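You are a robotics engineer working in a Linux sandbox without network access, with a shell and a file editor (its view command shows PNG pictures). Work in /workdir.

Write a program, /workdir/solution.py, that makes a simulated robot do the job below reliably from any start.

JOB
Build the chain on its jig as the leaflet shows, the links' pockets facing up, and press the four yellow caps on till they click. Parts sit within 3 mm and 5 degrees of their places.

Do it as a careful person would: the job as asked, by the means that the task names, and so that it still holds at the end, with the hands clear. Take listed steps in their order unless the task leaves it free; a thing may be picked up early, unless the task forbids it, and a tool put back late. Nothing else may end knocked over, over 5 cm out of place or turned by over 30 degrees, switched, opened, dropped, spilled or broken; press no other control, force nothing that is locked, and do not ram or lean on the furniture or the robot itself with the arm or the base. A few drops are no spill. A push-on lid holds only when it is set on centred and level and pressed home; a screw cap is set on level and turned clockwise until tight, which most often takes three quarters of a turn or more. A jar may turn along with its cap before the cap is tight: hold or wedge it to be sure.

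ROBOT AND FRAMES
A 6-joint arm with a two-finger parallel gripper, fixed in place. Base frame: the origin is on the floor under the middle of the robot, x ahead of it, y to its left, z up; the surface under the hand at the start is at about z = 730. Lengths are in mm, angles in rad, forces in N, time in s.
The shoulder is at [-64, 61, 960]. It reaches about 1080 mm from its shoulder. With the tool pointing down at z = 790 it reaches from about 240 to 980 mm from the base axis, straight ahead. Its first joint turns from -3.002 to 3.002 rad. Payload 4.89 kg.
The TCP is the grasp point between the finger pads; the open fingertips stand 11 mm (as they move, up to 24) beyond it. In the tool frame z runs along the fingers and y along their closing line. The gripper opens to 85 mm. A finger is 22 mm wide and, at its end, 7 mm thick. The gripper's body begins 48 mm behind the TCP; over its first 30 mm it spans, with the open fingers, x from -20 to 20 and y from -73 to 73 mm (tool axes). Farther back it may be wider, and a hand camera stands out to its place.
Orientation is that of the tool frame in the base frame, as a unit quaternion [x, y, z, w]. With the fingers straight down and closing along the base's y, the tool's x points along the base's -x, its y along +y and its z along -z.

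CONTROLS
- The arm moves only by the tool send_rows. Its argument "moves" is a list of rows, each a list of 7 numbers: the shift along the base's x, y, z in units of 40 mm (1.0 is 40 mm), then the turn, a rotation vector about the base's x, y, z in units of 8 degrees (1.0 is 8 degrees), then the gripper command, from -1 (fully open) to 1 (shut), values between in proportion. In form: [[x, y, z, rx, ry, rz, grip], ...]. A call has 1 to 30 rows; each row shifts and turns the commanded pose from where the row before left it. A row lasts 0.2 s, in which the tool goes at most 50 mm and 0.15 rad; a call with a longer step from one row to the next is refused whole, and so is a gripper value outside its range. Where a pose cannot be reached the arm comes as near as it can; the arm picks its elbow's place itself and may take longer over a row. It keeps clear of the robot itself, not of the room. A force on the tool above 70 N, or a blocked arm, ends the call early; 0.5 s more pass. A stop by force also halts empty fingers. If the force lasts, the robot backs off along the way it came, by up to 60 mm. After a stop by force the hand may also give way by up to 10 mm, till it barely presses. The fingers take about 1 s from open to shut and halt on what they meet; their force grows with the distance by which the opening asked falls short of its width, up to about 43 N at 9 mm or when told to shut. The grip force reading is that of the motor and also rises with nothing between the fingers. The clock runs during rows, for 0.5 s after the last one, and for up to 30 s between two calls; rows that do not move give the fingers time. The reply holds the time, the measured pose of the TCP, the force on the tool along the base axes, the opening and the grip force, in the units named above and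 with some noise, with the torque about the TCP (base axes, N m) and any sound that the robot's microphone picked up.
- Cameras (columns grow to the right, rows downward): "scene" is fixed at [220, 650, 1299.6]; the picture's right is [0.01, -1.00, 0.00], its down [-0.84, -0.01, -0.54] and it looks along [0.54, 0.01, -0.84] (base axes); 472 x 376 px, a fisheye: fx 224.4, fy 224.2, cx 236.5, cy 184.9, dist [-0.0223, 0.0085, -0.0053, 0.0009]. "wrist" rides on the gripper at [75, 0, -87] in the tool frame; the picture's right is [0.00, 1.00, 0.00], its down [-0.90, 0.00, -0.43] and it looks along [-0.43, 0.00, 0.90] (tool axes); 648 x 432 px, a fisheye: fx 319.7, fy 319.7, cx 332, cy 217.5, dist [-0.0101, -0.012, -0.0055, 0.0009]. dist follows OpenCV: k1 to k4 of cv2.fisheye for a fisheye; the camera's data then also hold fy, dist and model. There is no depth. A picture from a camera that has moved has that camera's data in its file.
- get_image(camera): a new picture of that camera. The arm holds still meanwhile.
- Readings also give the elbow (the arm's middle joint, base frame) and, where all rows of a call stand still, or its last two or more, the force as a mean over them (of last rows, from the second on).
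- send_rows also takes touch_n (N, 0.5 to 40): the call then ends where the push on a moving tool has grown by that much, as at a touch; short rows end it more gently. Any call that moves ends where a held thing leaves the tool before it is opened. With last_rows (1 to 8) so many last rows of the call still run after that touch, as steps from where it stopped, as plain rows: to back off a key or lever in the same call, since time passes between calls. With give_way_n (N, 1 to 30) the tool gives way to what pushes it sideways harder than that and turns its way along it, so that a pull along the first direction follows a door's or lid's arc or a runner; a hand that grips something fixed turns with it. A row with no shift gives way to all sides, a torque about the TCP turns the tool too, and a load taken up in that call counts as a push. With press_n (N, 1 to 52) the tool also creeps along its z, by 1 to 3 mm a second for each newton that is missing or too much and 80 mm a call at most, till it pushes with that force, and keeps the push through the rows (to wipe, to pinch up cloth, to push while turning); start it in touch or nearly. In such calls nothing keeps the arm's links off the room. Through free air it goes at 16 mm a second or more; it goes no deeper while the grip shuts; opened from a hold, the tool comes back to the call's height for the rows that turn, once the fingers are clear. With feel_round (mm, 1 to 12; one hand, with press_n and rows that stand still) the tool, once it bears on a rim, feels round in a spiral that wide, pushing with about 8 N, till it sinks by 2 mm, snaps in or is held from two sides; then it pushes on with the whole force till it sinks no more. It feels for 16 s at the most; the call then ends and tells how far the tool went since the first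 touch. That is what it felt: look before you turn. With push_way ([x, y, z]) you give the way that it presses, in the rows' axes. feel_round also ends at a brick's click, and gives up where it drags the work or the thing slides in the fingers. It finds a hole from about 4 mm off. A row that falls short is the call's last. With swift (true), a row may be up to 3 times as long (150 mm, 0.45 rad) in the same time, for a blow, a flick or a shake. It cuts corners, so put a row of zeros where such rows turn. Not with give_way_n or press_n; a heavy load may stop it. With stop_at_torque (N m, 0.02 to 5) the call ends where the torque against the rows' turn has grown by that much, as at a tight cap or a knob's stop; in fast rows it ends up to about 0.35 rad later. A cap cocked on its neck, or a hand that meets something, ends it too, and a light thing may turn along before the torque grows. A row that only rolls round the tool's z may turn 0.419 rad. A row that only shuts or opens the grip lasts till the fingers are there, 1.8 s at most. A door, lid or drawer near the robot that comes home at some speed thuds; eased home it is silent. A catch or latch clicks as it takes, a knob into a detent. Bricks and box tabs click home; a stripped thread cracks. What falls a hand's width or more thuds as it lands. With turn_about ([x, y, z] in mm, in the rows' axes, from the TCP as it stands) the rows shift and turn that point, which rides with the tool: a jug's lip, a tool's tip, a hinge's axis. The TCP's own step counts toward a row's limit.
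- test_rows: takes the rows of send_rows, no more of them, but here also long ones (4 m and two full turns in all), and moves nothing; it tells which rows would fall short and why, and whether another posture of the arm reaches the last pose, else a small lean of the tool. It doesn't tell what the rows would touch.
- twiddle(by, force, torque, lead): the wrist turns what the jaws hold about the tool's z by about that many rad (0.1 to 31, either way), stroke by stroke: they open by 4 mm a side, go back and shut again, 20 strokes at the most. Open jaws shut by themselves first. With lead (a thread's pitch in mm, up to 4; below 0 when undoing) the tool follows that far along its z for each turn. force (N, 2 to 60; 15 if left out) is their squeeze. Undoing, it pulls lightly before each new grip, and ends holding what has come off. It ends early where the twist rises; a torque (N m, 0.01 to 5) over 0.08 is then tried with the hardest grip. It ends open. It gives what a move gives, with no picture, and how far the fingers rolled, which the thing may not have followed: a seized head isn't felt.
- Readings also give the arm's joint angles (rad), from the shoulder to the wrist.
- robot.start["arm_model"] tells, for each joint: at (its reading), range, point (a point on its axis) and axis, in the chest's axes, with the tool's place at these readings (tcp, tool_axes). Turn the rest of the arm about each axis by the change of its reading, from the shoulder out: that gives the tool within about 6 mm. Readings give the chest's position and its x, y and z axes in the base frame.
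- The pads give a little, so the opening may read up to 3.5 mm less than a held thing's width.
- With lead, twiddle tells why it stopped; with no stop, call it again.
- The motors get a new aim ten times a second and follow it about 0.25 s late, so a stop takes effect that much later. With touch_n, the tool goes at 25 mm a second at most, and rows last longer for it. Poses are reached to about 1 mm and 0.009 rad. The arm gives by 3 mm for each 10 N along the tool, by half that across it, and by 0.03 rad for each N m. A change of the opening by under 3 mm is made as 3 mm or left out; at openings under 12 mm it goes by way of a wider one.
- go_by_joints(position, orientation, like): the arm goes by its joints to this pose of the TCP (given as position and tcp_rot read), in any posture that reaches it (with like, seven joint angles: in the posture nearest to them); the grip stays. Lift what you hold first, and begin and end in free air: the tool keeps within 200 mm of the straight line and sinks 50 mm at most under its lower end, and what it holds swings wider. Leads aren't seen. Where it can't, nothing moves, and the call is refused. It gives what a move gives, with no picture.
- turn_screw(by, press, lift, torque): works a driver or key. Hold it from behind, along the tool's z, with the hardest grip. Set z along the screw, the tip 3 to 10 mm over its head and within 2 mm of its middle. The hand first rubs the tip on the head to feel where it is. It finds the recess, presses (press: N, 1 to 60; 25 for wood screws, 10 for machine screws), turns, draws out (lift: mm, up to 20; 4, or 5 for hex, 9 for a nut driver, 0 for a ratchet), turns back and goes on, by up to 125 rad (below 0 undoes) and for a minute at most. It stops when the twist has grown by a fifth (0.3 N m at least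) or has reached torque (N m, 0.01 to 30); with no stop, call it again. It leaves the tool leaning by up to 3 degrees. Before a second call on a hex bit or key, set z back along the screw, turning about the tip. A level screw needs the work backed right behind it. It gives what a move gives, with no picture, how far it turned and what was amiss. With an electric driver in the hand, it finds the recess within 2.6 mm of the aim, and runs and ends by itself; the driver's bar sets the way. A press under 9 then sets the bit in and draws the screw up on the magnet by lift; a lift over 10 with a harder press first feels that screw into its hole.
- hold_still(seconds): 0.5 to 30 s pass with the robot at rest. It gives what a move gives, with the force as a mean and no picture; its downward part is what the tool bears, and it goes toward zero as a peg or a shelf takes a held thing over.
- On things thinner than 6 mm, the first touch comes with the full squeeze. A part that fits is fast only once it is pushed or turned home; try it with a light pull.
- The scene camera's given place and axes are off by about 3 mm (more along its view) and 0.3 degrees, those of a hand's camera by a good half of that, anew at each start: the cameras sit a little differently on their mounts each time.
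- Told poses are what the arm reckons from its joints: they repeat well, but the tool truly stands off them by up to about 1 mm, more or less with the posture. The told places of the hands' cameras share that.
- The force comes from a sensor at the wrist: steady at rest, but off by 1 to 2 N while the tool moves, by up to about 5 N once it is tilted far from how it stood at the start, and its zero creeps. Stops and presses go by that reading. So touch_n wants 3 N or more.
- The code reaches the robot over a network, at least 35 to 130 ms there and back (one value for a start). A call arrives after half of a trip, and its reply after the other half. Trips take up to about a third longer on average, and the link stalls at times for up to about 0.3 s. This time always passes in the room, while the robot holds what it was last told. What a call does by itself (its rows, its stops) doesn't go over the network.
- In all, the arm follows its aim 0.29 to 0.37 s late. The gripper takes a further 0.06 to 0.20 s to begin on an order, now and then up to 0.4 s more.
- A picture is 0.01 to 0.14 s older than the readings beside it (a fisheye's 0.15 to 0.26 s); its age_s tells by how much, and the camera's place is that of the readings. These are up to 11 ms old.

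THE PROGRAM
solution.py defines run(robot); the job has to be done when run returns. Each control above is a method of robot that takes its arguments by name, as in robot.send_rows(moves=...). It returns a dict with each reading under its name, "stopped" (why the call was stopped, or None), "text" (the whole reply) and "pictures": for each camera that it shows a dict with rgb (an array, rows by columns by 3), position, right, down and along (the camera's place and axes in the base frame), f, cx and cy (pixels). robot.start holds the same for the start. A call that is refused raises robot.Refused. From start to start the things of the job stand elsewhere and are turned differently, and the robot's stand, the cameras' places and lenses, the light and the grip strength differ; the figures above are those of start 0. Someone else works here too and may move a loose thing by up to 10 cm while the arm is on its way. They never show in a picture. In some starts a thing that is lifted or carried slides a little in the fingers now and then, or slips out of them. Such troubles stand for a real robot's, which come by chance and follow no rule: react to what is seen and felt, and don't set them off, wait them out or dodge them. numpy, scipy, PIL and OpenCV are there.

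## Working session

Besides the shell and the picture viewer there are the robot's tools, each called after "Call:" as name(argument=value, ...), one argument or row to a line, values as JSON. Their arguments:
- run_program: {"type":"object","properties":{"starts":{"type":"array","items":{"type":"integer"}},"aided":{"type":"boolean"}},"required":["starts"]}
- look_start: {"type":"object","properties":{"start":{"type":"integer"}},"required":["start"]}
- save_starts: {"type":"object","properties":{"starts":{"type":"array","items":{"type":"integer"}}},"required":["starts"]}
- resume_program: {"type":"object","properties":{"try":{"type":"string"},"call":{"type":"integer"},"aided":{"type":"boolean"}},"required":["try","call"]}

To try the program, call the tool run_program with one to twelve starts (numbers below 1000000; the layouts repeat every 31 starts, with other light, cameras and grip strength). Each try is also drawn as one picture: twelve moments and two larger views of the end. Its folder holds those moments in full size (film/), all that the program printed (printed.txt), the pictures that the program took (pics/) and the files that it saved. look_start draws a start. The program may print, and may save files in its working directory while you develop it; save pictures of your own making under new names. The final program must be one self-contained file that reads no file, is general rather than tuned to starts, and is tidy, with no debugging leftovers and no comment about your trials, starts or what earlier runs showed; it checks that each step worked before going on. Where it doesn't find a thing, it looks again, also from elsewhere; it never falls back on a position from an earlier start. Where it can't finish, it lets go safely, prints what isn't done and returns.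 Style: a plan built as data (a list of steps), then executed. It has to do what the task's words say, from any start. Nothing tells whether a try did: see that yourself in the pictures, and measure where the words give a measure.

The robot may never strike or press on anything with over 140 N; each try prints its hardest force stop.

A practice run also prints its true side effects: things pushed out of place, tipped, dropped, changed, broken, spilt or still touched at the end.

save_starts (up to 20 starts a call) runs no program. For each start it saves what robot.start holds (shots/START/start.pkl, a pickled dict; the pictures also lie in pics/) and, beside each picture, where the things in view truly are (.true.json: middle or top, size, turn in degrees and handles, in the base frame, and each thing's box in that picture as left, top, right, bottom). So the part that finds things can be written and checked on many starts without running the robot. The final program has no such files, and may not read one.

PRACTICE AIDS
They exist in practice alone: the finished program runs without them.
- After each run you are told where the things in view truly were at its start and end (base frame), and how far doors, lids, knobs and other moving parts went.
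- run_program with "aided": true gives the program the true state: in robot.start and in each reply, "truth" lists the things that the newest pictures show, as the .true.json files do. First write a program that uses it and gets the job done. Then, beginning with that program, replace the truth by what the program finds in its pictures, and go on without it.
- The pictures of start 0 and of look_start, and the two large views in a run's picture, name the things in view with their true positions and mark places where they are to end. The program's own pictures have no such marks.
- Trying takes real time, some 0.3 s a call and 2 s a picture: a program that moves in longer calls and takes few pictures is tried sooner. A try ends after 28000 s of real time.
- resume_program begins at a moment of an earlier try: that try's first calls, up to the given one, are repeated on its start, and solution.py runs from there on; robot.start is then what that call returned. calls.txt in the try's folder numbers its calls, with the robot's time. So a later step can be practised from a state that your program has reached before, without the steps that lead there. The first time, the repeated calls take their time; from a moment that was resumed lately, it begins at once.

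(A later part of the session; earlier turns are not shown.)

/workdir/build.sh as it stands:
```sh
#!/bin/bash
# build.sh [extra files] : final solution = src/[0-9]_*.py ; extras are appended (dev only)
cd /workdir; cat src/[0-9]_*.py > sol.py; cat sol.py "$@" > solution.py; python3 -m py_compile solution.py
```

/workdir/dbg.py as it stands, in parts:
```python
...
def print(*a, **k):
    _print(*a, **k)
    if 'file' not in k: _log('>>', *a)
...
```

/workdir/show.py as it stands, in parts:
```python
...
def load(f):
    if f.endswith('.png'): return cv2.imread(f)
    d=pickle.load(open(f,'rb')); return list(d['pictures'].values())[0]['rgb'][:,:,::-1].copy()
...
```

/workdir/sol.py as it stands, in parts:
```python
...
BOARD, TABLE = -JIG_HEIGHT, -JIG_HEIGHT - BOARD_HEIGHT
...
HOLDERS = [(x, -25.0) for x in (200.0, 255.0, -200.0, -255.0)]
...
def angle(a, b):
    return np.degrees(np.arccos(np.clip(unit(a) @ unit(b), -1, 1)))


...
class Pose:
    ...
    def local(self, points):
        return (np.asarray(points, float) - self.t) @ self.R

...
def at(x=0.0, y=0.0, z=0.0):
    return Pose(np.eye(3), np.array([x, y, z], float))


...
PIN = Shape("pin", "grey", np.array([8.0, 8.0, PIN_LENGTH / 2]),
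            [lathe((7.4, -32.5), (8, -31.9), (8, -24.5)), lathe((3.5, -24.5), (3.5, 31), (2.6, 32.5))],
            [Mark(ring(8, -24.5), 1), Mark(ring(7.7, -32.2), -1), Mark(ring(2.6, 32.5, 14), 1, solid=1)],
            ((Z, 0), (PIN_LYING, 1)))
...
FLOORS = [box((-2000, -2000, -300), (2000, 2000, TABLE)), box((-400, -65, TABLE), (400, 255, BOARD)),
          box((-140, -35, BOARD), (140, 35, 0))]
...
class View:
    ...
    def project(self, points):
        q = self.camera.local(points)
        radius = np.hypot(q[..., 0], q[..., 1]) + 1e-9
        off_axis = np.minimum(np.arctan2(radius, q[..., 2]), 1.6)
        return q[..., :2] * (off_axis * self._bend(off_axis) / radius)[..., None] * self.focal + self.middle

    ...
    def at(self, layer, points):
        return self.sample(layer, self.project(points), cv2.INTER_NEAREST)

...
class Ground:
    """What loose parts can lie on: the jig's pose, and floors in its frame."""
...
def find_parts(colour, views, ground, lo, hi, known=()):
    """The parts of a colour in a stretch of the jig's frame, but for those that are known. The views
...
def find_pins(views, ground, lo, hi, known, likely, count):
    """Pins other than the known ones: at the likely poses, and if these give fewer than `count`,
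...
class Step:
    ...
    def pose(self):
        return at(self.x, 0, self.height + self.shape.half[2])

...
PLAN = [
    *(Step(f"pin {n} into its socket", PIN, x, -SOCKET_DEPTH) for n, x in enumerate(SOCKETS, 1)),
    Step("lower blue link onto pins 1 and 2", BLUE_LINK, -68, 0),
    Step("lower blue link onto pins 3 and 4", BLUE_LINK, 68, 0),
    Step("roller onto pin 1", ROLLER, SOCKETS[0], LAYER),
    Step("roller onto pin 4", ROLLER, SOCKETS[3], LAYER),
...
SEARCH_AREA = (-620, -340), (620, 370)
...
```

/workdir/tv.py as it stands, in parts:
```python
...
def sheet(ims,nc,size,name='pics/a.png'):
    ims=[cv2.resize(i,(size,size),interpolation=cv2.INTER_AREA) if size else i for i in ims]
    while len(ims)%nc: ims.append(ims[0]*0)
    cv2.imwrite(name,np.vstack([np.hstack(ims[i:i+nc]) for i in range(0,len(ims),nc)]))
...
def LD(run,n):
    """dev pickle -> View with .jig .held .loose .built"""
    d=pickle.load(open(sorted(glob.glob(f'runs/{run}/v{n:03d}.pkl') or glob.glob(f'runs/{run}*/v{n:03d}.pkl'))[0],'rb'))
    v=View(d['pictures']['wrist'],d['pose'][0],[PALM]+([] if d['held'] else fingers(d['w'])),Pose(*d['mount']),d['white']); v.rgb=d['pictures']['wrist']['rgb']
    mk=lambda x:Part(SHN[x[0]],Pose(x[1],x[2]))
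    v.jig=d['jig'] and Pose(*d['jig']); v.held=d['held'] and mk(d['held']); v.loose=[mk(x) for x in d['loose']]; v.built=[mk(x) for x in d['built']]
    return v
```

```bash
cd /workdir && sed -n '1036,1057p' runs/017_start5/log.txt | sed 's/  */ /g' | cut -c1-170; grep -h -A12 'press_n.: 6}' runs/017_start{6,20,22,23,24}/log.txt | grep 'press_n\|in_place.*cap34' | sed 's/  */ /g' | cut -c1-170; cat runs/017_start5/printed.txt | tail -5; ls runs/017_start5/film
```

```text
 = pick [ 0.1 0. 18.6] pitch -0.0 roll -0.0
 c783 t1606 n27 d[ 147.3 -182.7 100.8] -> [ 34. 75.6 102.5] w17.6 F[0.5, 1.2, 0.0] 
 c784 pic v148
 = inspect sup 0.81 [ 0. 0.2 18.9] pitch 0.1 roll 0.0 
 c785 t1608 n3 d[-53.6 -53.6 0.3] -> [ 34.5 -1.4 102.9] w17.6 F[0.0, 0.2, 0.0] 
 c786 t1609 n1 d[ 0.6 1.2 -15. ] {'touch_n': 6} -> [34. 0.5 87.8] w17.6 F[-0.6, 0.3, 0.3] 
 c787 t1611 n7 d[ 0. 0. -9.9] {'touch_n': 8} -> [34.4 0.6 78. ] w17.6 F[-0.4, 0.1, 0.4] 
 c788 t1613 n1 d[ 0. 0. -7.1] {'touch_n': 6} -> [34.2 0.8 75. ] w17.6 F[-0.4, 0.3, 1.1] stopped in row 1: TOUCH
 c789 t1618 n20 d[0. 0. 0.] {'press_n': 6} -> [34.1 1. 74.9] w17.6 F[-0.3, 0.0, 6.2] mean force: [-0.44, 0.38, 5.96]
 let_go cap[34.1 1.2 56. ]T0
 c790 t1620 n2 d[0. 0. 0.] -> [34.2 1. 75. ] w31.6 F[0.0, 0.6, 0.1] mean force: [-0.07, 0.85, 0.51] heard: snap
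 c791 t1621 n2 d[ 0.1 0.1 35. ] -> [ 33.2 0.6 107.9] w31.6 F[-0.2, -0.2, -0.5] 
 c792 t1622 n2 d[0. 0. 0.] -> [ 33.3 0.5 107.6] w31.6 F[-0.5, -0.2, -0.6] mean force: [-0.24, -0.02, -0.49]
 c793 t1624 n2 d[0. 0. 0.] -> [ 33.3 0.5 107.6] w85.2 F[-0.4, -0.1, -0.5] mean force: [-0.26, -0.04, -0.5]
 c794 t1625 n2 d[0. 0. 0.] -> [ 33.3 0.5 107.7] w85.2 F[-0.1, -0.2, -0.6] mean force: [-0.25, 0.0, -0.54]
 c795 t1629 n14 d[-16.8 30.3 7.3] -> [ 0.4 9.9 115.8] w85.2 F[-0.3, 1.0, 0.2] 
 c796 pic v149
 = in_place True cap-102 n1 off [-0.2 0.7 -0.1] sup 0.94 tint 0.96
 = in_place True cap-34 n1 off [0.2 0.4 0. ] sup 0.96 tint 0.99
 = in_place True cap34 n1 off [0.5 0.9 0.1] sup 0.95 tint 0.99
 work_on ===== cap onto pin 4 real 1768
 measure cap[388.5 176. -17. ]T0
 c548 t1024 n20 d[0. 0. 0.] {'press_n': 6} -> [34.2 0.9 75.6] w17.5 F[-0.3, -0.6, 5.1] mean force: [-0.58, -0.45, 5.58]
 c555 t1037 n20 d[0. 0. 0.] {'press_n': 42} -> [34.3 2.1 85.2] w0.0 F[-4.1, -2.0, 42.9] mean force: [-3.19, -1.53, 37.59] heard: snap
 c757 t1365 n20 d[0. 0. 0.] {'press_n': 6} -> [32.5 0.3 75.7] w18.0 F[1.2, 0.4, 5.7] mean force: [1.25, 0.16, 5.72]
 c764 t1378 n20 d[0. 0. 0.] {'press_n': 42} -> [33.9 2.5 85. ] w0.0 F[-1.8, -2.3, 40.7] mean force: [-1.23, -1.71, 37.35] heard: snap
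 c624 t1216 n20 d[0. 0. 0.] {'press_n': 6} -> [34.5 0.6 75.2] w17.2 F[-0.2, 0.0, 6.2] mean force: [-0.29, -0.28, 5.82]
 c631 t1229 n20 d[0. 0. 0.] {'press_n': 42} -> [33.7 1.8 85.4] w0.0 F[-3.2, -1.8, 42.8] mean force: [-2.99, -1.59, 37.86] heard: snap
 c1201 t2816 n20 d[0. 0. 0.] {'press_n': 6} -> [33.4 0.1 75.5] w17.6 F[-0.6, -0.6, 6.0] mean force: [-0.91, -0.56, 5.9]
 c1209 t2830 n20 d[0. 0. 0.] {'press_n': 42} -> [33.9 3.2 86.4] w0.0 F[-2.3, -1.5, 41.6] mean force: [-2.41, -1.53, 37.12] heard: snap
upper blue link onto pins 3 and 4: no blue link can be seen and reached
cap onto pin 1: injected drop
cap onto pin 4: injected drop
cap onto pin 4: the cap slipped out of the fingers
cap onto pin 4: the cap can't be made out in the fingers
00_0s.png
01_69s.png
02_104s.png
03_224s.png
04_311s.png
05_485s.png
06_668s.png
07_977s.png
08_1154s.png
09_1423s.png
10_1668s.png
11_1982s.png
```

```bash
cd /workdir && cat > t_reg.py <<'EOF'
# first survey of logged runs against the log
from tv import *
import re,sys,time
from multiprocessing import Pool
def one(run):
    L=open(f'runs/{run}/log.txt').read().split('\n'); i=[k for k,l in enumerate(L) if l.startswith('  = survey')][0]
    n=int(L[i-1].split('v')[-1]); vs=[LD(run,k) for k in (n-2,n-1,n)]; j=vs[0].jig; g=Ground(j,FLOORS); P=[]; t0=time.time()
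    for c in ('blue','red','yellow'): P+=find_parts(c,vs,g,*SEARCH_AREA,P)
    P+=find_pins(vs,g,*SEARCH_AREA,P,[j*at(x,y,BOARD+PIN.half[2]) for x,y in HOLDERS]+[j*s.pose for s in PLAN[:4]],4)
    old=[(m.group(1).strip(),np.array(m.group(2).split(),float),int(m.group(3))) for m in re.finditer(r'([a-z ]+)\[(.*?)\]T(\d+)',L[i])]
    diff=[f"{p.shape.name}{j.local(p.pose.t).round()}T{angle(p.pose.up,Z):.0f}" for p in P if not any(o[0]==p.shape.name and np.linalg.norm(o[1]-j.local(p.pose.t))<3 for o in old)]
    return f"{run} {len(old)} {len(P)} {time.time()-t0:.0f}s {diff or ''}"
cv2.setNumThreads(1)
with Pool(2) as P:
    for o in P.imap(one,[d[5:] for d in sorted(glob.glob('runs/01[2-7]_*'))]): print(o,flush=True)
EOF
OMP_NUM_THREADS=1 OPENBLAS_NUM_THREADS=1 timeout 570 python3 t_reg.py
```

```text
012_start1 15 15 28s 
012_start11 15 15 29s 
013_start0 15 15 29s 
013_start13 15 15 29s 
013_start17 15 15 27s 
013_start24 15 15 28s 
013_start29 15 15 28s 
013_start30 15 15 27s 
014_start16 15 15 28s 
014_start18 15 15 29s 
014_start21 15 15 23s 
014_start26 15 15 20s 
014_start4 15 15 20s 
014_start7 15 15 19s 
015_start10 15 15 19s 
015_start14 15 15 18s 
015_start8 15 15 19s 
016_start15 15 15 18s 
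016_start20 15 15 18s 
016_start22 15 15 21s 
016_start24 15 15 19s 
016_start5 15 15 19s 
016_start6 15 15 20s 
017_start20 15 15 18s 
017_start22 15 15 21s 
017_start23 15 15 21s 
017_start24 15 15 19s 
017_start5 15 15 19s 
017_start6 15 15 18s 
```

```bash
cd /workdir && ./build.sh dbg.py && rm -rf src_v4b && cp -r src src_v5
```

```text
(no output)
```

Call:
run_program(
  starts=[25,27,28,34,40,43],
)

```text
start 25: the program ran to its end; ended at 696 s after 399 calls; force stops 0; side effects: none; picture: runs/018_start25/film.png
truly, at the start (base frame, mm): chain pin middle [233.0, 629.0, 775.0], turned -45.0 degrees; chain pin middle [194.0, 668.0, 775.0], turned -45.0 degrees; chain pin middle [515.0, 346.0, 775.0], turned -45.0 degrees; chain pin middle [554.0, 307.0, 775.0], turned -45.0 degrees; blue link middle [276.0, 784.0, 750.0], turned -59.0 degrees; blue link middle [701.0, 302.0, 750.0], turned 25.0 degrees; blue link middle [526.0, 668.0, 750.0], turned -115.0 degrees; blue link middle [591.0, 477.0, 750.0], turned 108.0 degrees; red link middle [234.0, 854.0, 750.0], turned 124.0 degrees; bronze roller middle [107.0, 774.0, 750.0], turned 26.0 degrees; bronze roller middle [438.0, 291.0, 738.0], turned -40.0 degrees; pin cap middle [409.0, 579.0, 749.0], turned -166.0 degrees; pin cap middle [491.0, 618.0, 749.0], turned 113.0 degrees
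truly, at the end (base frame, mm): blue link middle [344.0, 554.0, 806.0], turned -135.0 degrees; blue link middle [440.0, 458.0, 806.0], turned 45.0 degrees; blue link middle [440.0, 458.0, 774.0], turned -135.0 degrees; blue link middle [344.0, 554.0, 774.0], turned 45.0 degrees; red link middle [392.0, 506.0, 790.0], turned 45.0 degrees; bronze roller middle [464.0, 433.0, 790.0], turned -93.0 degrees; bronze roller middle [320.0, 578.0, 790.0], turned -100.0 degrees; pin cap middle [464.0, 433.0, 821.0], turned -143.0 degrees; pin cap middle [416.0, 482.0, 821.0], turned 111.0 degrees; pin cap middle [320.0, 578.0, 821.0], turned 108.0 degrees; pin cap middle [368.0, 530.0, 821.0], turned 23.0 degrees; chain jig middle [392.0, 505.0, 754.0], turned -45.0 degrees; chain kit board middle [459.0, 572.0, 740.0], turned -45.0 degrees; leaflet middle [661.0, 752.0, 863.0], turned -45.0 degrees
cap onto pin 2: the fingers missed the cap

start 27: the program ran to its end; ended at 649 s after 369 calls; force stops 0; side effects: none; picture: runs/018_start27/film.png
truly, at the start (base frame, mm): chain pin middle [339.0, 593.0, 775.0], turned -45.0 degrees; chain pin middle [300.0, 632.0, 775.0], turned -45.0 degrees; chain pin middle [622.0, 310.0, 775.0], turned -45.0 degrees; chain pin middle [660.0, 272.0, 775.0], turned -45.0 degrees; blue link middle [288.0, 758.0, 750.0], turned -159.0 degrees; blue link middle [752.0, 342.0, 750.0], turned -45.0 degrees; blue link middle [650.0, 582.0, 750.0], turned -170.0 degrees; blue link middle [703.0, 426.0, 750.0], turned 70.0 degrees; red link middle [459.0, 760.0, 750.0], turned 42.0 degrees; bronze roller middle [156.0, 684.0, 738.0], turned -180.0 degrees; bronze roller middle [460.0, 365.0, 738.0], turned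 -151.0 degrees; pin cap middle [515.0, 697.0, 749.0], turned -19.0 degrees; pin cap middle [553.0, 583.0, 749.0], turned -132.0 degrees
truly, at the end (base frame, mm): blue link middle [547.0, 422.0, 806.0], turned 45.0 degrees; blue link middle [450.0, 518.0, 806.0], turned -135.0 degrees; blue link middle [450.0, 518.0, 774.0], turned 45.0 degrees; blue link middle [546.0, 422.0, 774.0], turned 45.0 degrees; red link middle [498.0, 470.0, 790.0], turned -135.0 degrees; bronze roller middle [570.0, 398.0, 790.0], turned 75.0 degrees; bronze roller middle [426.0, 542.0, 790.0], turned 135.0 degrees; pin cap middle [570.0, 398.0, 821.0], turned -92.0 degrees; pin cap middle [522.0, 446.0, 821.0], turned 157.0 degrees; pin cap middle [474.0, 494.0, 821.0], turned -112.0 degrees; pin cap middle [426.0, 542.0, 821.0], turned 141.0 degrees; chain jig middle [498.0, 470.0, 754.0], turned -45.0 degrees; chain kit board middle [565.0, 537.0, 740.0], turned -45.0 degrees; leaflet middle [767.0, 716.0, 863.0], turned -45.0 degrees

start 28: the program ran to its end; ended at 703 s after 394 calls; force stops 0; side effects: none; picture: runs/018_start28/film.png
truly, at the start (base frame, mm): chain pin middle [303.0, 629.0, 775.0], turned -45.0 degrees; chain pin middle [264.0, 668.0, 775.0], turned -45.0 degrees; chain pin middle [586.0, 346.0, 775.0], turned -45.0 degrees; chain pin middle [625.0, 307.0, 775.0], turned -45.0 degrees; blue link middle [330.0, 800.0, 750.0], turned 126.0 degrees; blue link middle [859.0, 394.0, 750.0], turned 24.0 degrees; blue link middle [385.0, 710.0, 750.0], turned -45.0 degrees; blue link middle [525.0, 671.0, 750.0], turned 27.0 degrees; red link middle [286.0, 878.0, 750.0], turned -70.0 degrees; bronze roller middle [173.0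, 651.0, 738.0], turned 55.0 degrees; bronze roller middle [651.0, 182.0, 738.0], turned -21.0 degrees; pin cap middle [827.0, 327.0, 749.0], turned 112.0 degrees; pin cap middle [529.0, 560.0, 749.0], turned -76.0 degrees; pin cap middle [593.0, 466.0, 749.0], turned -111.0 degrees
truly, at the end (base frame, mm): blue link middle [415.0, 553.0, 806.0], turned 45.0 degrees; blue link middle [512.0, 457.0, 806.0], turned 45.0 degrees; blue link middle [511.0, 457.0, 774.0], turned -135.0 degrees; blue link middle [415.0, 553.0, 774.0], turned -135.0 degrees; red link middle [463.0, 505.0, 790.0], turned -135.0 degrees; bronze roller middle [391.0, 577.0, 790.0], turned -63.0 degrees; bronze roller middle [536.0, 433.0, 790.0], turned -81.0 degrees; pin cap middle [487.0, 481.0, 821.0], turned 123.0 degrees; pin cap middle [535.0, 433.0, 821.0], turned 66.0 degrees; pin cap middle [391.0, 577.0, 821.0], turned -162.0 degrees; pin cap middle [439.0, 529.0, 821.0], turned 157.0 degrees; chain jig middle [463.0, 505.0, 754.0], turned -45.0 degrees; chain kit board middle [530.0, 572.0, 740.0], turned -45.0 degrees; leaflet middle [707.0, 776.0, 863.0], turned -45.0 degrees
cap onto pin 4: the fingers missed the cap

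start 34: the program ran to its end; ended at 666 s after 368 calls; force stops 0; side effects: none; picture: runs/018_start34/film.png
truly, at the start (base frame, mm): chain pin middle [339.0, 593.0, 775.0], turned -45.0 degrees; chain pin middle [300.0, 632.0, 775.0], turned -45.0 degrees; chain pin middle [622.0, 310.0, 775.0], turned -45.0 degrees; chain pin middle [660.0, 272.0, 775.0], turned -45.0 degrees; blue link middle [349.0, 771.0, 750.0], turned -165.0 degrees; blue link middle [849.0, 259.0, 750.0], turned 139.0 degrees; blue link middle [537.0, 684.0, 750.0], turned 127.0 degrees; blue link middle [738.0, 445.0, 750.0], turned 138.0 degrees; red link middle [446.0, 797.0, 750.0], turned -133.0 degrees; bronze roller middle [186.0, 715.0, 750.0], turned -129.0 degrees; bronze roller middle [655.0, 175.0, 738.0], turned -146.0 degrees; pin cap middle [865.0, 361.0, 749.0], turned 53.0 degrees; pin cap middle [479.0, 577.0, 749.0], turned -2.0 degrees; pin cap middle [626.0, 500.0, 749.0], turned 104.0 degrees; chain jig middle [498.0, 470.0, 754.0], turned -45.0 degrees
truly, at the end (base frame, mm): blue link middle [450.0, 518.0, 806.0], turned 45.0 degrees; blue link middle [547.0, 422.0, 806.0], turned 45.0 degrees; blue link middle [450.0, 518.0, 774.0], turned 45.0 degrees; blue link middle [547.0, 422.0, 774.0], turned 45.0 degrees; red link middle [499.0, 470.0, 790.0], turned 45.0 degrees; bronze roller middle [426.0, 542.0, 790.0], turned 154.0 degrees; pin cap middle [571.0, 397.0, 821.0], turned -10.0 degrees; pin cap middle [523.0, 446.0, 821.0], turned -115.0 degrees; pin cap middle [426.0, 542.0, 821.0], turned -91.0 degrees; pin cap middle [474.0, 494.0, 821.0], turned 25.0 degrees; chain jig middle [498.0, 470.0, 754.0], turned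 -45.0 degrees; chain kit board middle [565.0, 537.0, 740.0], turned -45.0 degrees; leaflet middle [783.0, 699.0, 863.0], turned -44.0 degrees

start 40: the program ran to its end; ended at 959 s after 534 calls; force stops 0; side effects: none; picture: runs/018_start40/film.png
truly, at the start (base frame, mm): chain pin middle [657.0, 346.0, 775.0], turned -45.0 degrees; chain pin middle [696.0, 307.0, 775.0], turned -45.0 degrees; blue link middle [406.0, 760.0, 750.0], turned -45.0 degrees; blue link middle [788.0, 378.0, 750.0], turned -45.0 degrees; blue link middle [650.0, 567.0, 750.0], turned 160.0 degrees; blue link middle [520.0, 690.0, 750.0], turned 116.0 degrees; red link middle [289.0, 820.0, 750.0], turned 108.0 degrees; bronze roller middle [402.0, 469.0, 738.0], turned 48.0 degrees; bronze roller middle [544.0, 379.0, 738.0], turned -137.0 degrees; pin cap middle [865.0, 388.0, 749.0], turned 95.0 degrees; pin cap middle [875.0, 316.0, 749.0], turned 73.0 degrees; pin cap middle [646.0, 678.0, 749.0], turned -121.0 degrees; pin cap middle [720.0, 444.0, 749.0], turned 137.0 degrees
truly, at the end (base frame, mm): blue link middle [486.0, 554.0, 806.0], turned -135.0 degrees; blue link middle [582.0, 457.0, 806.0], turned -135.0 degrees; blue link middle [582.0, 457.0, 774.0], turned 45.0 degrees; blue link middle [486.0, 553.0, 774.0], turned 45.0 degrees; red link middle [534.0, 506.0, 790.0], turned -135.0 degrees; bronze roller middle [606.0, 433.0, 790.0], turned -41.0 degrees; bronze roller middle [462.0, 578.0, 790.0], turned 127.0 degrees; pin cap middle [558.0, 481.0, 821.0], turned 31.0 degrees; pin cap middle [606.0, 433.0, 821.0], turned 15.0 degrees; pin cap middle [509.0, 530.0, 821.0], turned 155.0 degrees; pin cap middle [461.0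, 578.0, 821.0], turned 64.0 degrees; chain jig middle [533.0, 505.0, 754.0], turned -45.0 degrees; chain kit board middle [600.0, 572.0, 740.0], turned -45.0 degrees; leaflet middle [836.0, 718.0, 863.0], turned -45.0 degrees
lower blue link onto pins 1 and 2: the fingers missed the blue link
red link onto pins 2 and 3: the red link slipped out of the fingers

start 43: the program ran to its end; ended at 730 s after 390 calls; force stops 0; side effects: none; picture: runs/018_start43/film.png
truly, at the start (base frame, mm): chain pin middle [268.0, 593.0, 775.0], turned -45.0 degrees; chain pin middle [229.0, 632.0, 775.0], turned -45.0 degrees; chain pin middle [551.0, 310.0, 775.0], turned -45.0 degrees; chain pin middle [590.0, 272.0, 775.0], turned -45.0 degrees; blue link middle [372.0, 782.0, 750.0], turned 138.0 degrees; blue link middle [698.0, 356.0, 750.0], turned -66.0 degrees; blue link middle [470.0, 688.0, 750.0], turned 151.0 degrees; blue link middle [491.0, 564.0, 750.0], turned -58.0 degrees; red link middle [281.0, 803.0, 750.0], turned -94.0 degrees; bronze roller middle [206.0, 554.0, 738.0], turned -99.0 degrees; bronze roller middle [495.0, 236.0, 738.0], turned 53.0 degrees; pin cap middle [789.0, 311.0, 749.0], turned 66.0 degrees; pin cap middle [752.0, 441.0, 749.0], turned 15.0 degrees; pin cap middle [657.0, 514.0, 749.0], turned -71.0 degrees; pin cap middle [621.0, 552.0, 749.0], turned -77.0 degrees; chain jig middle [427.0, 470.0, 754.0], turned -45.0 degrees
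truly, at the end (base frame, mm): blue link middle [476.0, 422.0, 806.0], turned 45.0 degrees; blue link middle [379.0, 518.0, 806.0], turned -135.0 degrees; blue link middle [475.0, 422.0, 774.0], turned 45.0 degrees; blue link middle [379.0, 518.0, 774.0], turned -135.0 degrees; red link middle [428.0, 470.0, 790.0], turned -135.0 degrees; bronze roller middle [355.0, 542.0, 790.0], turned 151.0 degrees; bronze roller middle [500.0, 398.0, 790.0], turned -6.0 degrees; pin cap middle [500.0, 398.0, 821.0], turned 8.0 degrees; pin cap middle [451.0, 446.0, 821.0], turned -64.0 degrees; pin cap middle [403.0, 494.0, 821.0], turned -150.0 degrees; pin cap middle [355.0, 542.0, 821.0], turned -118.0 degrees; chain jig middle [427.0, 470.0, 754.0], turned -45.0 degrees; chain kit board middle [494.0, 537.0, 740.0], turned -45.0 degrees; leaflet middle [681.0, 724.0, 863.0], turned -45.0 degrees
upper blue link onto pins 3 and 4: the blue link slipped out of the fingers
```

```bash
cd /workdir; grep 'in_place.*roller' runs/018_start34/log.txt | tail -3; cat > t_fin.py <<'EOF'
# last wrist picture of each run
from tv import *
import sys
ims=[]
for d in sorted(glob.glob(f'runs/{sys.argv[1]}_*')):
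    n=len(glob.glob(d+'/v*.pkl')); v=LD(d[5:],n); o=v.project(v.jig((0,0,25)))
    im=cv2.getRectSubPix(np.ascontiguousarray(v.rgb[:,:,::-1]),(500,190),(float(o[0]),float(o[1]))); im=(255*(im/255.)**.7).astype(np.uint8)
    cv2.putText(im,d[5:],(2,12),0,0.45,(255,255,255),1); ims.append(im)
sheet(ims,3,None)
EOF
python3 t_fin.py 018; python3 - <<'EOF'
from PIL import Image
im=Image.open('/workdir/runs/018_start34/film.png'); print(im.size)
EOF
```

```text
  = in_place True roller-102 n1 off [-0.5 -0.1 -0. ] sup 0.73 tint 0.70
  = in_place True roller102 n1 off [-0.2  0.1 -0.1] sup 0.76 tint 0.70
  = in_place True roller102 n1 off [ 0.2  0.3 -0.1] sup 0.76 tint 0.70
(1280, 1000)
```

View /workdir/pics/a.png

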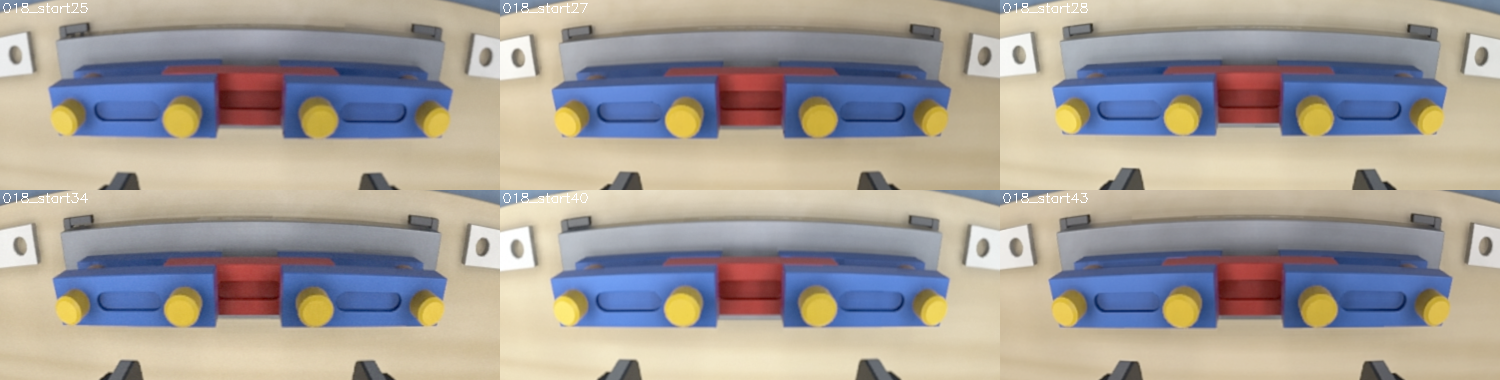

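View /workdir/runs/018_start34/film.png

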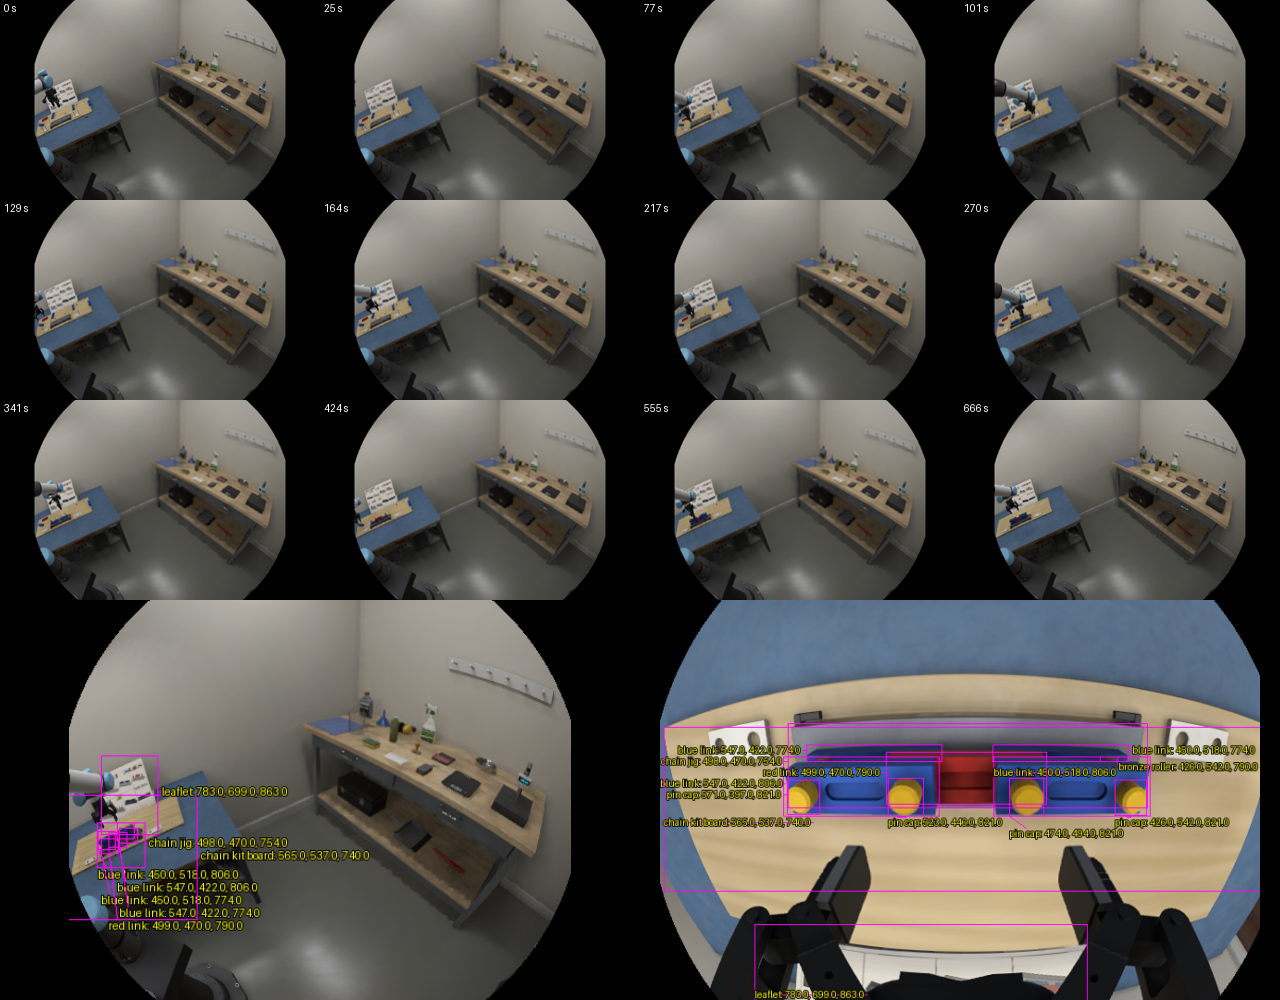

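```bash
cd /workdir && for r in 018_start25 018_start28 018_start40 017_start20 017_start22; do echo "== $r"; n=$(grep -n 'fingers missed' runs/$r/log.txt | head -1 | cut -d: -f1); sed -n "$((n-12)),$((n+32))p" runs/$r/log.txt | grep '= measure\|>>\|touch_n.: 6' | head -4 | sed 's/  */ /g' | cut -c1-130; done; for r in 018_start40 018_start43; do echo == $r; grep -B3 'slipped' runs/$r/log.txt | sed 's/  */ /g' | cut -c1-130; done
```

```text
== 018_start25
 = measure True cap[ -9.9 150.2 -17. ]T0
 c310 t541 n1 d[ 0.2 -0.2 -34.9] {'touch_n': 6} -> [ -9.9 150.3 2.7] w31.6 F[0.2, 0.3, 0.1] 
>> cap onto pin 2: the fingers missed the cap
 = measure True cap[-81.5 208.3 -17. ]T0
== 018_start28
 = measure True cap[382.3 132.8 -16. ]T2
 c351 t630 n1 d[ 0.9 0.1 -35. ] {'touch_n': 6} -> [381.2 131.6 2.6] w31.5 F[0.2, 1.0, 1.4] 
>> cap onto pin 4: the fingers missed the cap
 = measure True cap[352.2 180.1 -15.8]T2
== 018_start40
 = measure True blue link[ 38.3 127.1 -16. ]T0
 c125 t221 n1 d[ -0. 0.5 -34.8] {'touch_n': 6} -> [ 38.6 127. 1.8] w46.5 F[-0.2, 0.7, 0.5] 
>> lower blue link onto pins 1 and 2: the fingers missed the blue link
 = measure True blue link[-140.9 121.5 -16. ]T0
== 017_start20
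 = measure True blue link[-199.2 49.9 -16. ]T0
 c222 t362 n1 d[ -0.1 0.1 -35. ] {'touch_n': 6} -> [-199.3 50.1 1.6] w46.0 F[1.4, 0.8, 0.4] 
>> lower blue link onto pins 1 and 2: the fingers missed the blue link
 = measure True blue link[-181.5 136.6 -16. ]T0
== 017_start22
 = measure True roller[341.9 1.1 -16. ]T0
 c311 t603 n1 d[ -0.1 -0.4 -35. ] {'touch_n': 6} -> [341.9 1.1 1. ] w42.4 F[0.0, -0.2, -0.4] 
>> roller onto pin 1: the fingers missed the roller
 = measure True roller[361.4 96.9 -16. ]T0
== 018_start40
 c332 t568 n2 d[0. 0. 0.] -> [-394.9 47.7 1.3] w31.6 F[-0.4, -0.2, 1.3] mean force: [-0.2, -0.2, 0.95]
 = pick [-0.3 0. 17.2] pitch -0.0 roll -0.0
 c333 t571 n16 d[ 297.5 -260.7 100.9] -> [-147.6 64.8 102.4] w0.0 F[-0.4, 0.0, 0.1] stopped in row 11: the held thing left the too
>> red link onto pins 2 and 3: the red link slipped out of the fingers
== 018_start43
 c257 t477 n2 d[0. 0. 0.] -> [-259.9 182.1 1.2] w31.5 F[-0.3, -0.3, 0.8] mean force: [0.03, 0.02, 0.46]
 = pick [-0.1 -0. 17. ] pitch 0.0 roll 0.0
 c258 t482 n25 d[ 156.5 -307.3 100.8] -> [ 21.1 90.3 102.2] w0.0 F[-0.4, 0.2, -0.5] heard: thud stopped in row 22: the held thing 
>> upper blue link onto pins 3 and 4: the blue link slipped out of the fingers
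```

```bash
cd /workdir; python3 -m black --version; python3 -m pyflakes --version; awk 'length>120' sol.py | wc -l; awk 'length>120 {print FILENAME":"FNR": "length}' src/*.py | tr '\n' ' '; python3 - <<'EOF'
import pickle,glob,numpy as np
S=set()
for f in glob.glob('/workdir/shots/*/start.pkl'):
    d=pickle.load(open(f,'rb')); m=d['arm_model']
    S.add((str(d.get('chest_position',d.get('chest position'))),))
print(S, list(d.keys())); print(str(m)[:900])
EOF
```

```text
41
src/1_kit.py:118: 123 src/1_kit.py:173: 127 src/1_kit.py:179: 132 src/2_vision.py:15: 128 src/2_vision.py:28: 132 src/2_vision.py:72: 122 src/2_vision.py:164: 134 src/2_vision.py:177: 123 src/2_vision.py:191: 133 src/2_vision.py:205: 125 src/3_find.py:47: 133 src/3_find.py:63: 131 src/3_find.py:84: 135 src/3_find.py:107: 133 src/3_find.py:135: 138 src/3_find.py:155: 126 src/3_find.py:157: 125 src/3_find.py:191: 121 src/3_find.py:218: 124 src/3_find.py:240: 135 src/4_arm.py:38: 130 src/4_arm.py:50: 126 src/4_arm.py:98: 131 src/5_plan.py:31: 123 src/5_plan.py:55: 128 src/5_plan.py:77: 128 src/5_plan.py:91: 123 src/5_plan.py:118: 124 src/5_plan.py:124: 126 src/5_plan.py:135: 122 src/5_plan.py:146: 123 src/6_job.py:45: 134 src/6_job.py:78: 131 src/6_job.py:81: 123 src/6_job.py:84: 123 src/6_job.py:120: 122 src/6_job.py:133: 130 src/6_job.py:139: 144 src/6_job.py:246: 122 src/6_job.py:248: 137 src/6_job.py:250: 133 {('[-0.2, -0.1, 960.1]',), ('[0.2, -0.0, 960.0]',), ('[-0.0, -0.1, 960.0]',), ('[0.2, 0.1, 960.2]',), ('[-0.0, 0.1, 959.9]',), ('[-0.1, 0.1, 960.2]',), ('[-0.1, -0.2, 960.0]',), ('[-0.2, 0.2, 960.0]',), ('[-0.1, -0.0, 960.1]',), ('[0.0, -0.1, 960.1]',), ('[-0.0, -0.0, 959.9]',), ('[-0.1, -0.0, 960.0]',), ('[-0.0, -0.0, 960.0]',), ('[-0.0, 0.0, 960.2]',), ('[-0.1, 0.1, 960.0]',), ('[0.1, -0.0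, 960.1]',), ('[0.1, -0.1, 959.9]',), ('[-0.1, 0.0, 960.0]',), ('[0.2, 0.0, 960.0]',), ('[0.1, 0.2, 959.9]',), ('[0.1, -0.1, 960.0]',), ('[0.0, -0.2, 959.9]',), ('[0.2, 0.1, 960.1]',), ('[0.0, -0.2, 960.1]',), ('[0.1, 0.1, 960.0]',), ('[0.1, -0.0, 959.9]',), ('[0.1, 0.1, 959.9]',), ('[0.0, -0.0, 960.0]',)} ['stopped', 'text', 'time_s', 'position', 'tcp_rot', 'contact_force', 'ft_torque', 'grip_width', 'gripper_force', 'joint angles', 'elbow', 'chest position', 'chest axes', 'pictures', 'arm_model']
{'at': [0.10908, -0.20246, 0.0, 1.94342, 1.74062, 1.5708, 0.10873], 'range': [[-2.96706, 2.96706], [-1.65806, 1.95477], [0.0, 0.0], [0.03491, 2.86234], [-1.15192, 4.76475], [-2.96706, 2.96706], [-3.05433, 3.05433]], 'point': [[60.0, 0.0, 0.0], [45.0, 137.2, 0.0], [45.0, 137.2, 0.0], [-25.7, -2.3, 416.3], [358.3, 39.7, 349.9], [344.5, 166.0, 349.9], [443.9, 176.8, 249.9]], 'axis': [[0.0, 0.0, 1.0], [-0.1088, 0.9941, 0.0], [0.0, 0.0, 0.0], [-0.1088, 0.9941, 0.0], [0.1088, -0.9941, 0.0], [-0.9941, -0.1088, 0.0004], [-0.0004, -0.0001, -1.0]], 'slides': [False, False, False, False, False, False, False], 'tcp': [443.8, 176.8, 107.9], 'tool_axes': [[-1.0, -0.0003, 0.0004], [-0.0003, 1.0, -0.0001], [-0.0004, -0.0001, -1.0]]}
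python3.13: No module named black
python3.13: No module named pyflakes
```

```bash
cd /workdir && cat > wrap.py <<'EOF'
import tokenize,io,glob,ast
LIM=120
for f in sorted(glob.glob('src/*.py')):
    s=open(f).read(); before=ast.dump(ast.parse(s)); L=s.split('\n'); stack=[]; cand={}; prev=None
    for t in tokenize.generate_tokens(io.StringIO(s).readline):
        r,c=t.start
        if stack and prev and prev.end[0]==r and len(L[r-1])>LIM:
            pr=0 if t.string=='for' else 1 if prev.string==',' and not infor else 1.5 if t.string in('if','and','or') else 2 if t.string in '+-&|' and t.string and prev.end[1]<c else None
            if pr is not None and stack[-1]+len(L[r-1])-c<=LIM and c<=LIM+1: cand.setdefault(r,[]).append((len(stack)*3+pr,-c,c,stack[-1]))
        infor = t.string=='for' or (prev is not None and t.string!='in' and infor)
        if t.type==tokenize.OP and t.string in '([{': stack.append(c+1)
        elif t.type==tokenize.OP and t.string in ')]}': stack.pop()
        prev=t
    for r in range(len(L),0,-1):
        if len(L[r-1])>LIM:
            if r in cand:
                _,_,c,ind=min(cand[r]); l=L[r-1]; L[r-1]=l[:c].rstrip()+'\n'+' '*ind+l[c:]; print(L[r-1])
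            else: print('MANUAL',f,L[r-1])
    s='\n'.join(L); assert ast.dump(ast.parse(s))==before; open(f.replace('src/','/tmp/wr_'),'w').write(s)
EOF
python3 wrap.py
```

```text
               [Mark(ring(r, z * side), side, dark) for side in (1, -1)
                for r, z, dark in ((13.65, 7.65, False), (4.2, 7.8, True))],
    return Shape(f"{colour} link", colour, half, [corners(-half, half)], marks, ((Z, 0), (X, 1), (-Z, 2), (Y, 2)),
                 round=False)
    return np.concatenate([np.linspace(a, b, int(np.linalg.norm(b - a) / step) + 2)[1:-1]
                           for a, b in zip(ends, ends[1:])])
        place = cv2.fillConvexPoly(np.zeros_like(view.clear), view.hull(part.pose(0.9 * part.shape.corners)),
                                   1) & view.clear
    return min(piece.sum() / max(len(piece), 15)
               for piece in ([found[head], 1.15 * found[~head]] if part.shape is PIN else [found]))
    points, _, offset, strength = map(np.concatenate,
                                      zip(*[edges_of(part.shape, part.pose, view, 2.0) for view in views]))
            change = np.linalg.solve(rows.T @ (rows * w[:, None]) + np.diag(slack ** -2.0),
                                     rows.T @ (w * misses) - step / slack ** 2)
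    hulls = [solid[cv2.convexHull(flatten(solid).astype(np.float32), returnPoints=False)[:, 0]]
             for solid in shape.solids]
        clear = (np.hypot((cols - self.middle[0]) / self.focal[0],
                          (rows - self.middle[1]) / self.focal[1]) < 0.98).astype(np.uint8)
        self.tool = Pose(axes_from(picture["along"], np.array(picture["right"], float)) @ CAMERA.R.T,
                         np.array(position, float))
            pins.append(best_pin([ground.jig * Pose(turns[scores[:, row, col].argmax()], points[row, col] + lift * Z)],
                                 views, ground))
        points, outward, weights = np.r_[points, beyond], np.r_[outward, 0 * beyond + Y], np.r_[weights,
                                                                                                [-1] * len(beyond)]
        along = [(0, 0, z, swing, tilt, 0)
                 for z, swing, tilt in product((0, -3, 3), (0, -0.07, 0.07), (0, -0.07, 0.07))]
            peaks = {yaw: cv2.minMaxLoc(untried * cv2.filter2D(votes, -1, k / k.sum(),
                                                               borderType=cv2.BORDER_CONSTANT))[1::2]
            votes = sum(view.sample(view.colour_mask(colour, others), p, cv2.INTER_NEAREST)
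                        for view, p in zip(views, pixels))
    leaning = [Part(part.shape, refine(part.shape, part.pose, views, (5, 5, 5, 10, 10, 10), (8, 5, 3, 2)))
               for part in leaning + flat[:2]]
    return Part(shape, refine(shape, resting(shape, up, yaw, place, ground), views,
                              np.r_[6 * (1 - upright), 15 * upright], reaches))
        return Pose(axes_from(-pose.up if shape is ROLLER and pose.up[2] < 0 else pose.up,
                              Z if abs(pose.up[2]) < 0.99 else X), pose.t)
    casts = [np.stack([view.at(view.redness, top), view.at(view.warmth, top)], -1)[view.at(view.clear, top) > 0]
             for view in views]
    poses = [refine(JIG, pose, [view], (8, 8, 0, 0, 0, 4), (10, 8, 6, 4, 2))
             for _, pose in sorted(matches, key=lambda m: -m[0])[:6]]
        return [[*(np.divide(shift, 40 * count).tolist()), *((np.degrees(rotation) / (8 * count)).tolist()),
                 self.command]] * count
    count = 1 + int(max(np.linalg.norm(b.t - a.t) / 38,
                        (angle(a.up, b.up) + np.degrees(np.linalg.norm(spin(a.R, b.R)))) / 14,
    return (230 < stretch) & (stretch < REACH) & (SHOULDER[2] + forearm[..., 2] > SAFE_Z
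                                                  + 15) & (abs(roll_of(pose)) < ROLL_LIMIT)
                options.append((min(room[-1], DRAG) + min(gap, 4) - 0.7 * ahead - abs(roll_of(tool)) / 90, tool,
                                path[-1]))
    walls = [thing
             for thing in floors + things if box_corners([thing])[:, 2].max() > box_corners([body])[:, 2].min() + 3]
                grasp.rest = None if square_only else free_place(grasp.held, grasp.width, R_down, height, jig, floors,
                                                                 things)
                for R_down, more, height in [(None, 0.0, cost)] if square_only else ways_down(shape, R_held, t_held,
                                                                                              width):
            gap = min(gaps(tool.R, tool.t, hand, things)[0],
                      gaps(part.R, part.t, [Box(at(), held.shape.half)], things)[0])
            and gaps(tool.R, [backed(tool, d).t for d in np.linspace(0, STANDOFF, 4)], hand,
                     obstacles).min() > LEAST_GAP - 0.1)
    cost = 12 / np.maximum(covered, 1) + 3 / np.clip(depth.max(1), 0.5,
                                                     6) + 0.1 * short + 0.04 * abs(aside) + 0.03 * abs(slide)
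                for axis in (Y, Z) for side in (1, -1)
                for slant in ([0] if square_only else [0, -5, 5, -10, 10, -20, 20])]
        fits += [refine(shape, view.tool * at(z=z) * was, [view], (0.5, 0.6, 3, 0.3, 1, 0.5), (6, 4, 2, 2))
                 for z in range(0, 16, 3)]
        starts = [at(x, 0, z) * was * Pose(turn(Y, pitch), np.zeros(3))
                  for x, z, pitch in product((0, -6, 6), (0, 5, 10), (0, -10, 10))]
            return agreement(part, view) - min(abs(now.t - was.t) @ (0.07, 0, 0.012) + 0.03 * angle(now.up, was.up),
                                               0.25)
            views = [self.look_from(pose) for pose in (opposite * at(x=-30), level[2] * at(x=-40),
                                                       self.work * at(x=-70), self.work * at(x=20))]
            self.jig = find_jig(self.look_from(with_roll(np.r_[(SHOULDER + radius * heading(ahead + swing))[:2],
                                                               height], -Z, 0)))
        return [self.look_from(pose)
                for pose in sorted(poses, key=lambda pose: np.linalg.norm(pose.t - self.arm.pose.t))]
        return self.jig is not None and gaps(pose.R, pose.t, fingers(MAX_OPENING) + BODY,
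                                             self.on_board([LEAFLET]))[0] < 10
        return Ground(self.jig,
                      FLOORS + [Box(step.pose, step.shape.half) for step in self.built if step.shape is not PIN])
        return self.on_board(FLOORS + TRAYS), self.on_board(FIXTURES) + [piece for part in self.parts(but)
                                                                         for piece in part.boxes]
TAP_ROUNDS = [[], 1.6 * heading(np.arange(0, 360, 60)),
              [*1.6 * heading(np.arange(30, 360, 60)), *3 * heading(np.arange(0, 360, 36))]]
```

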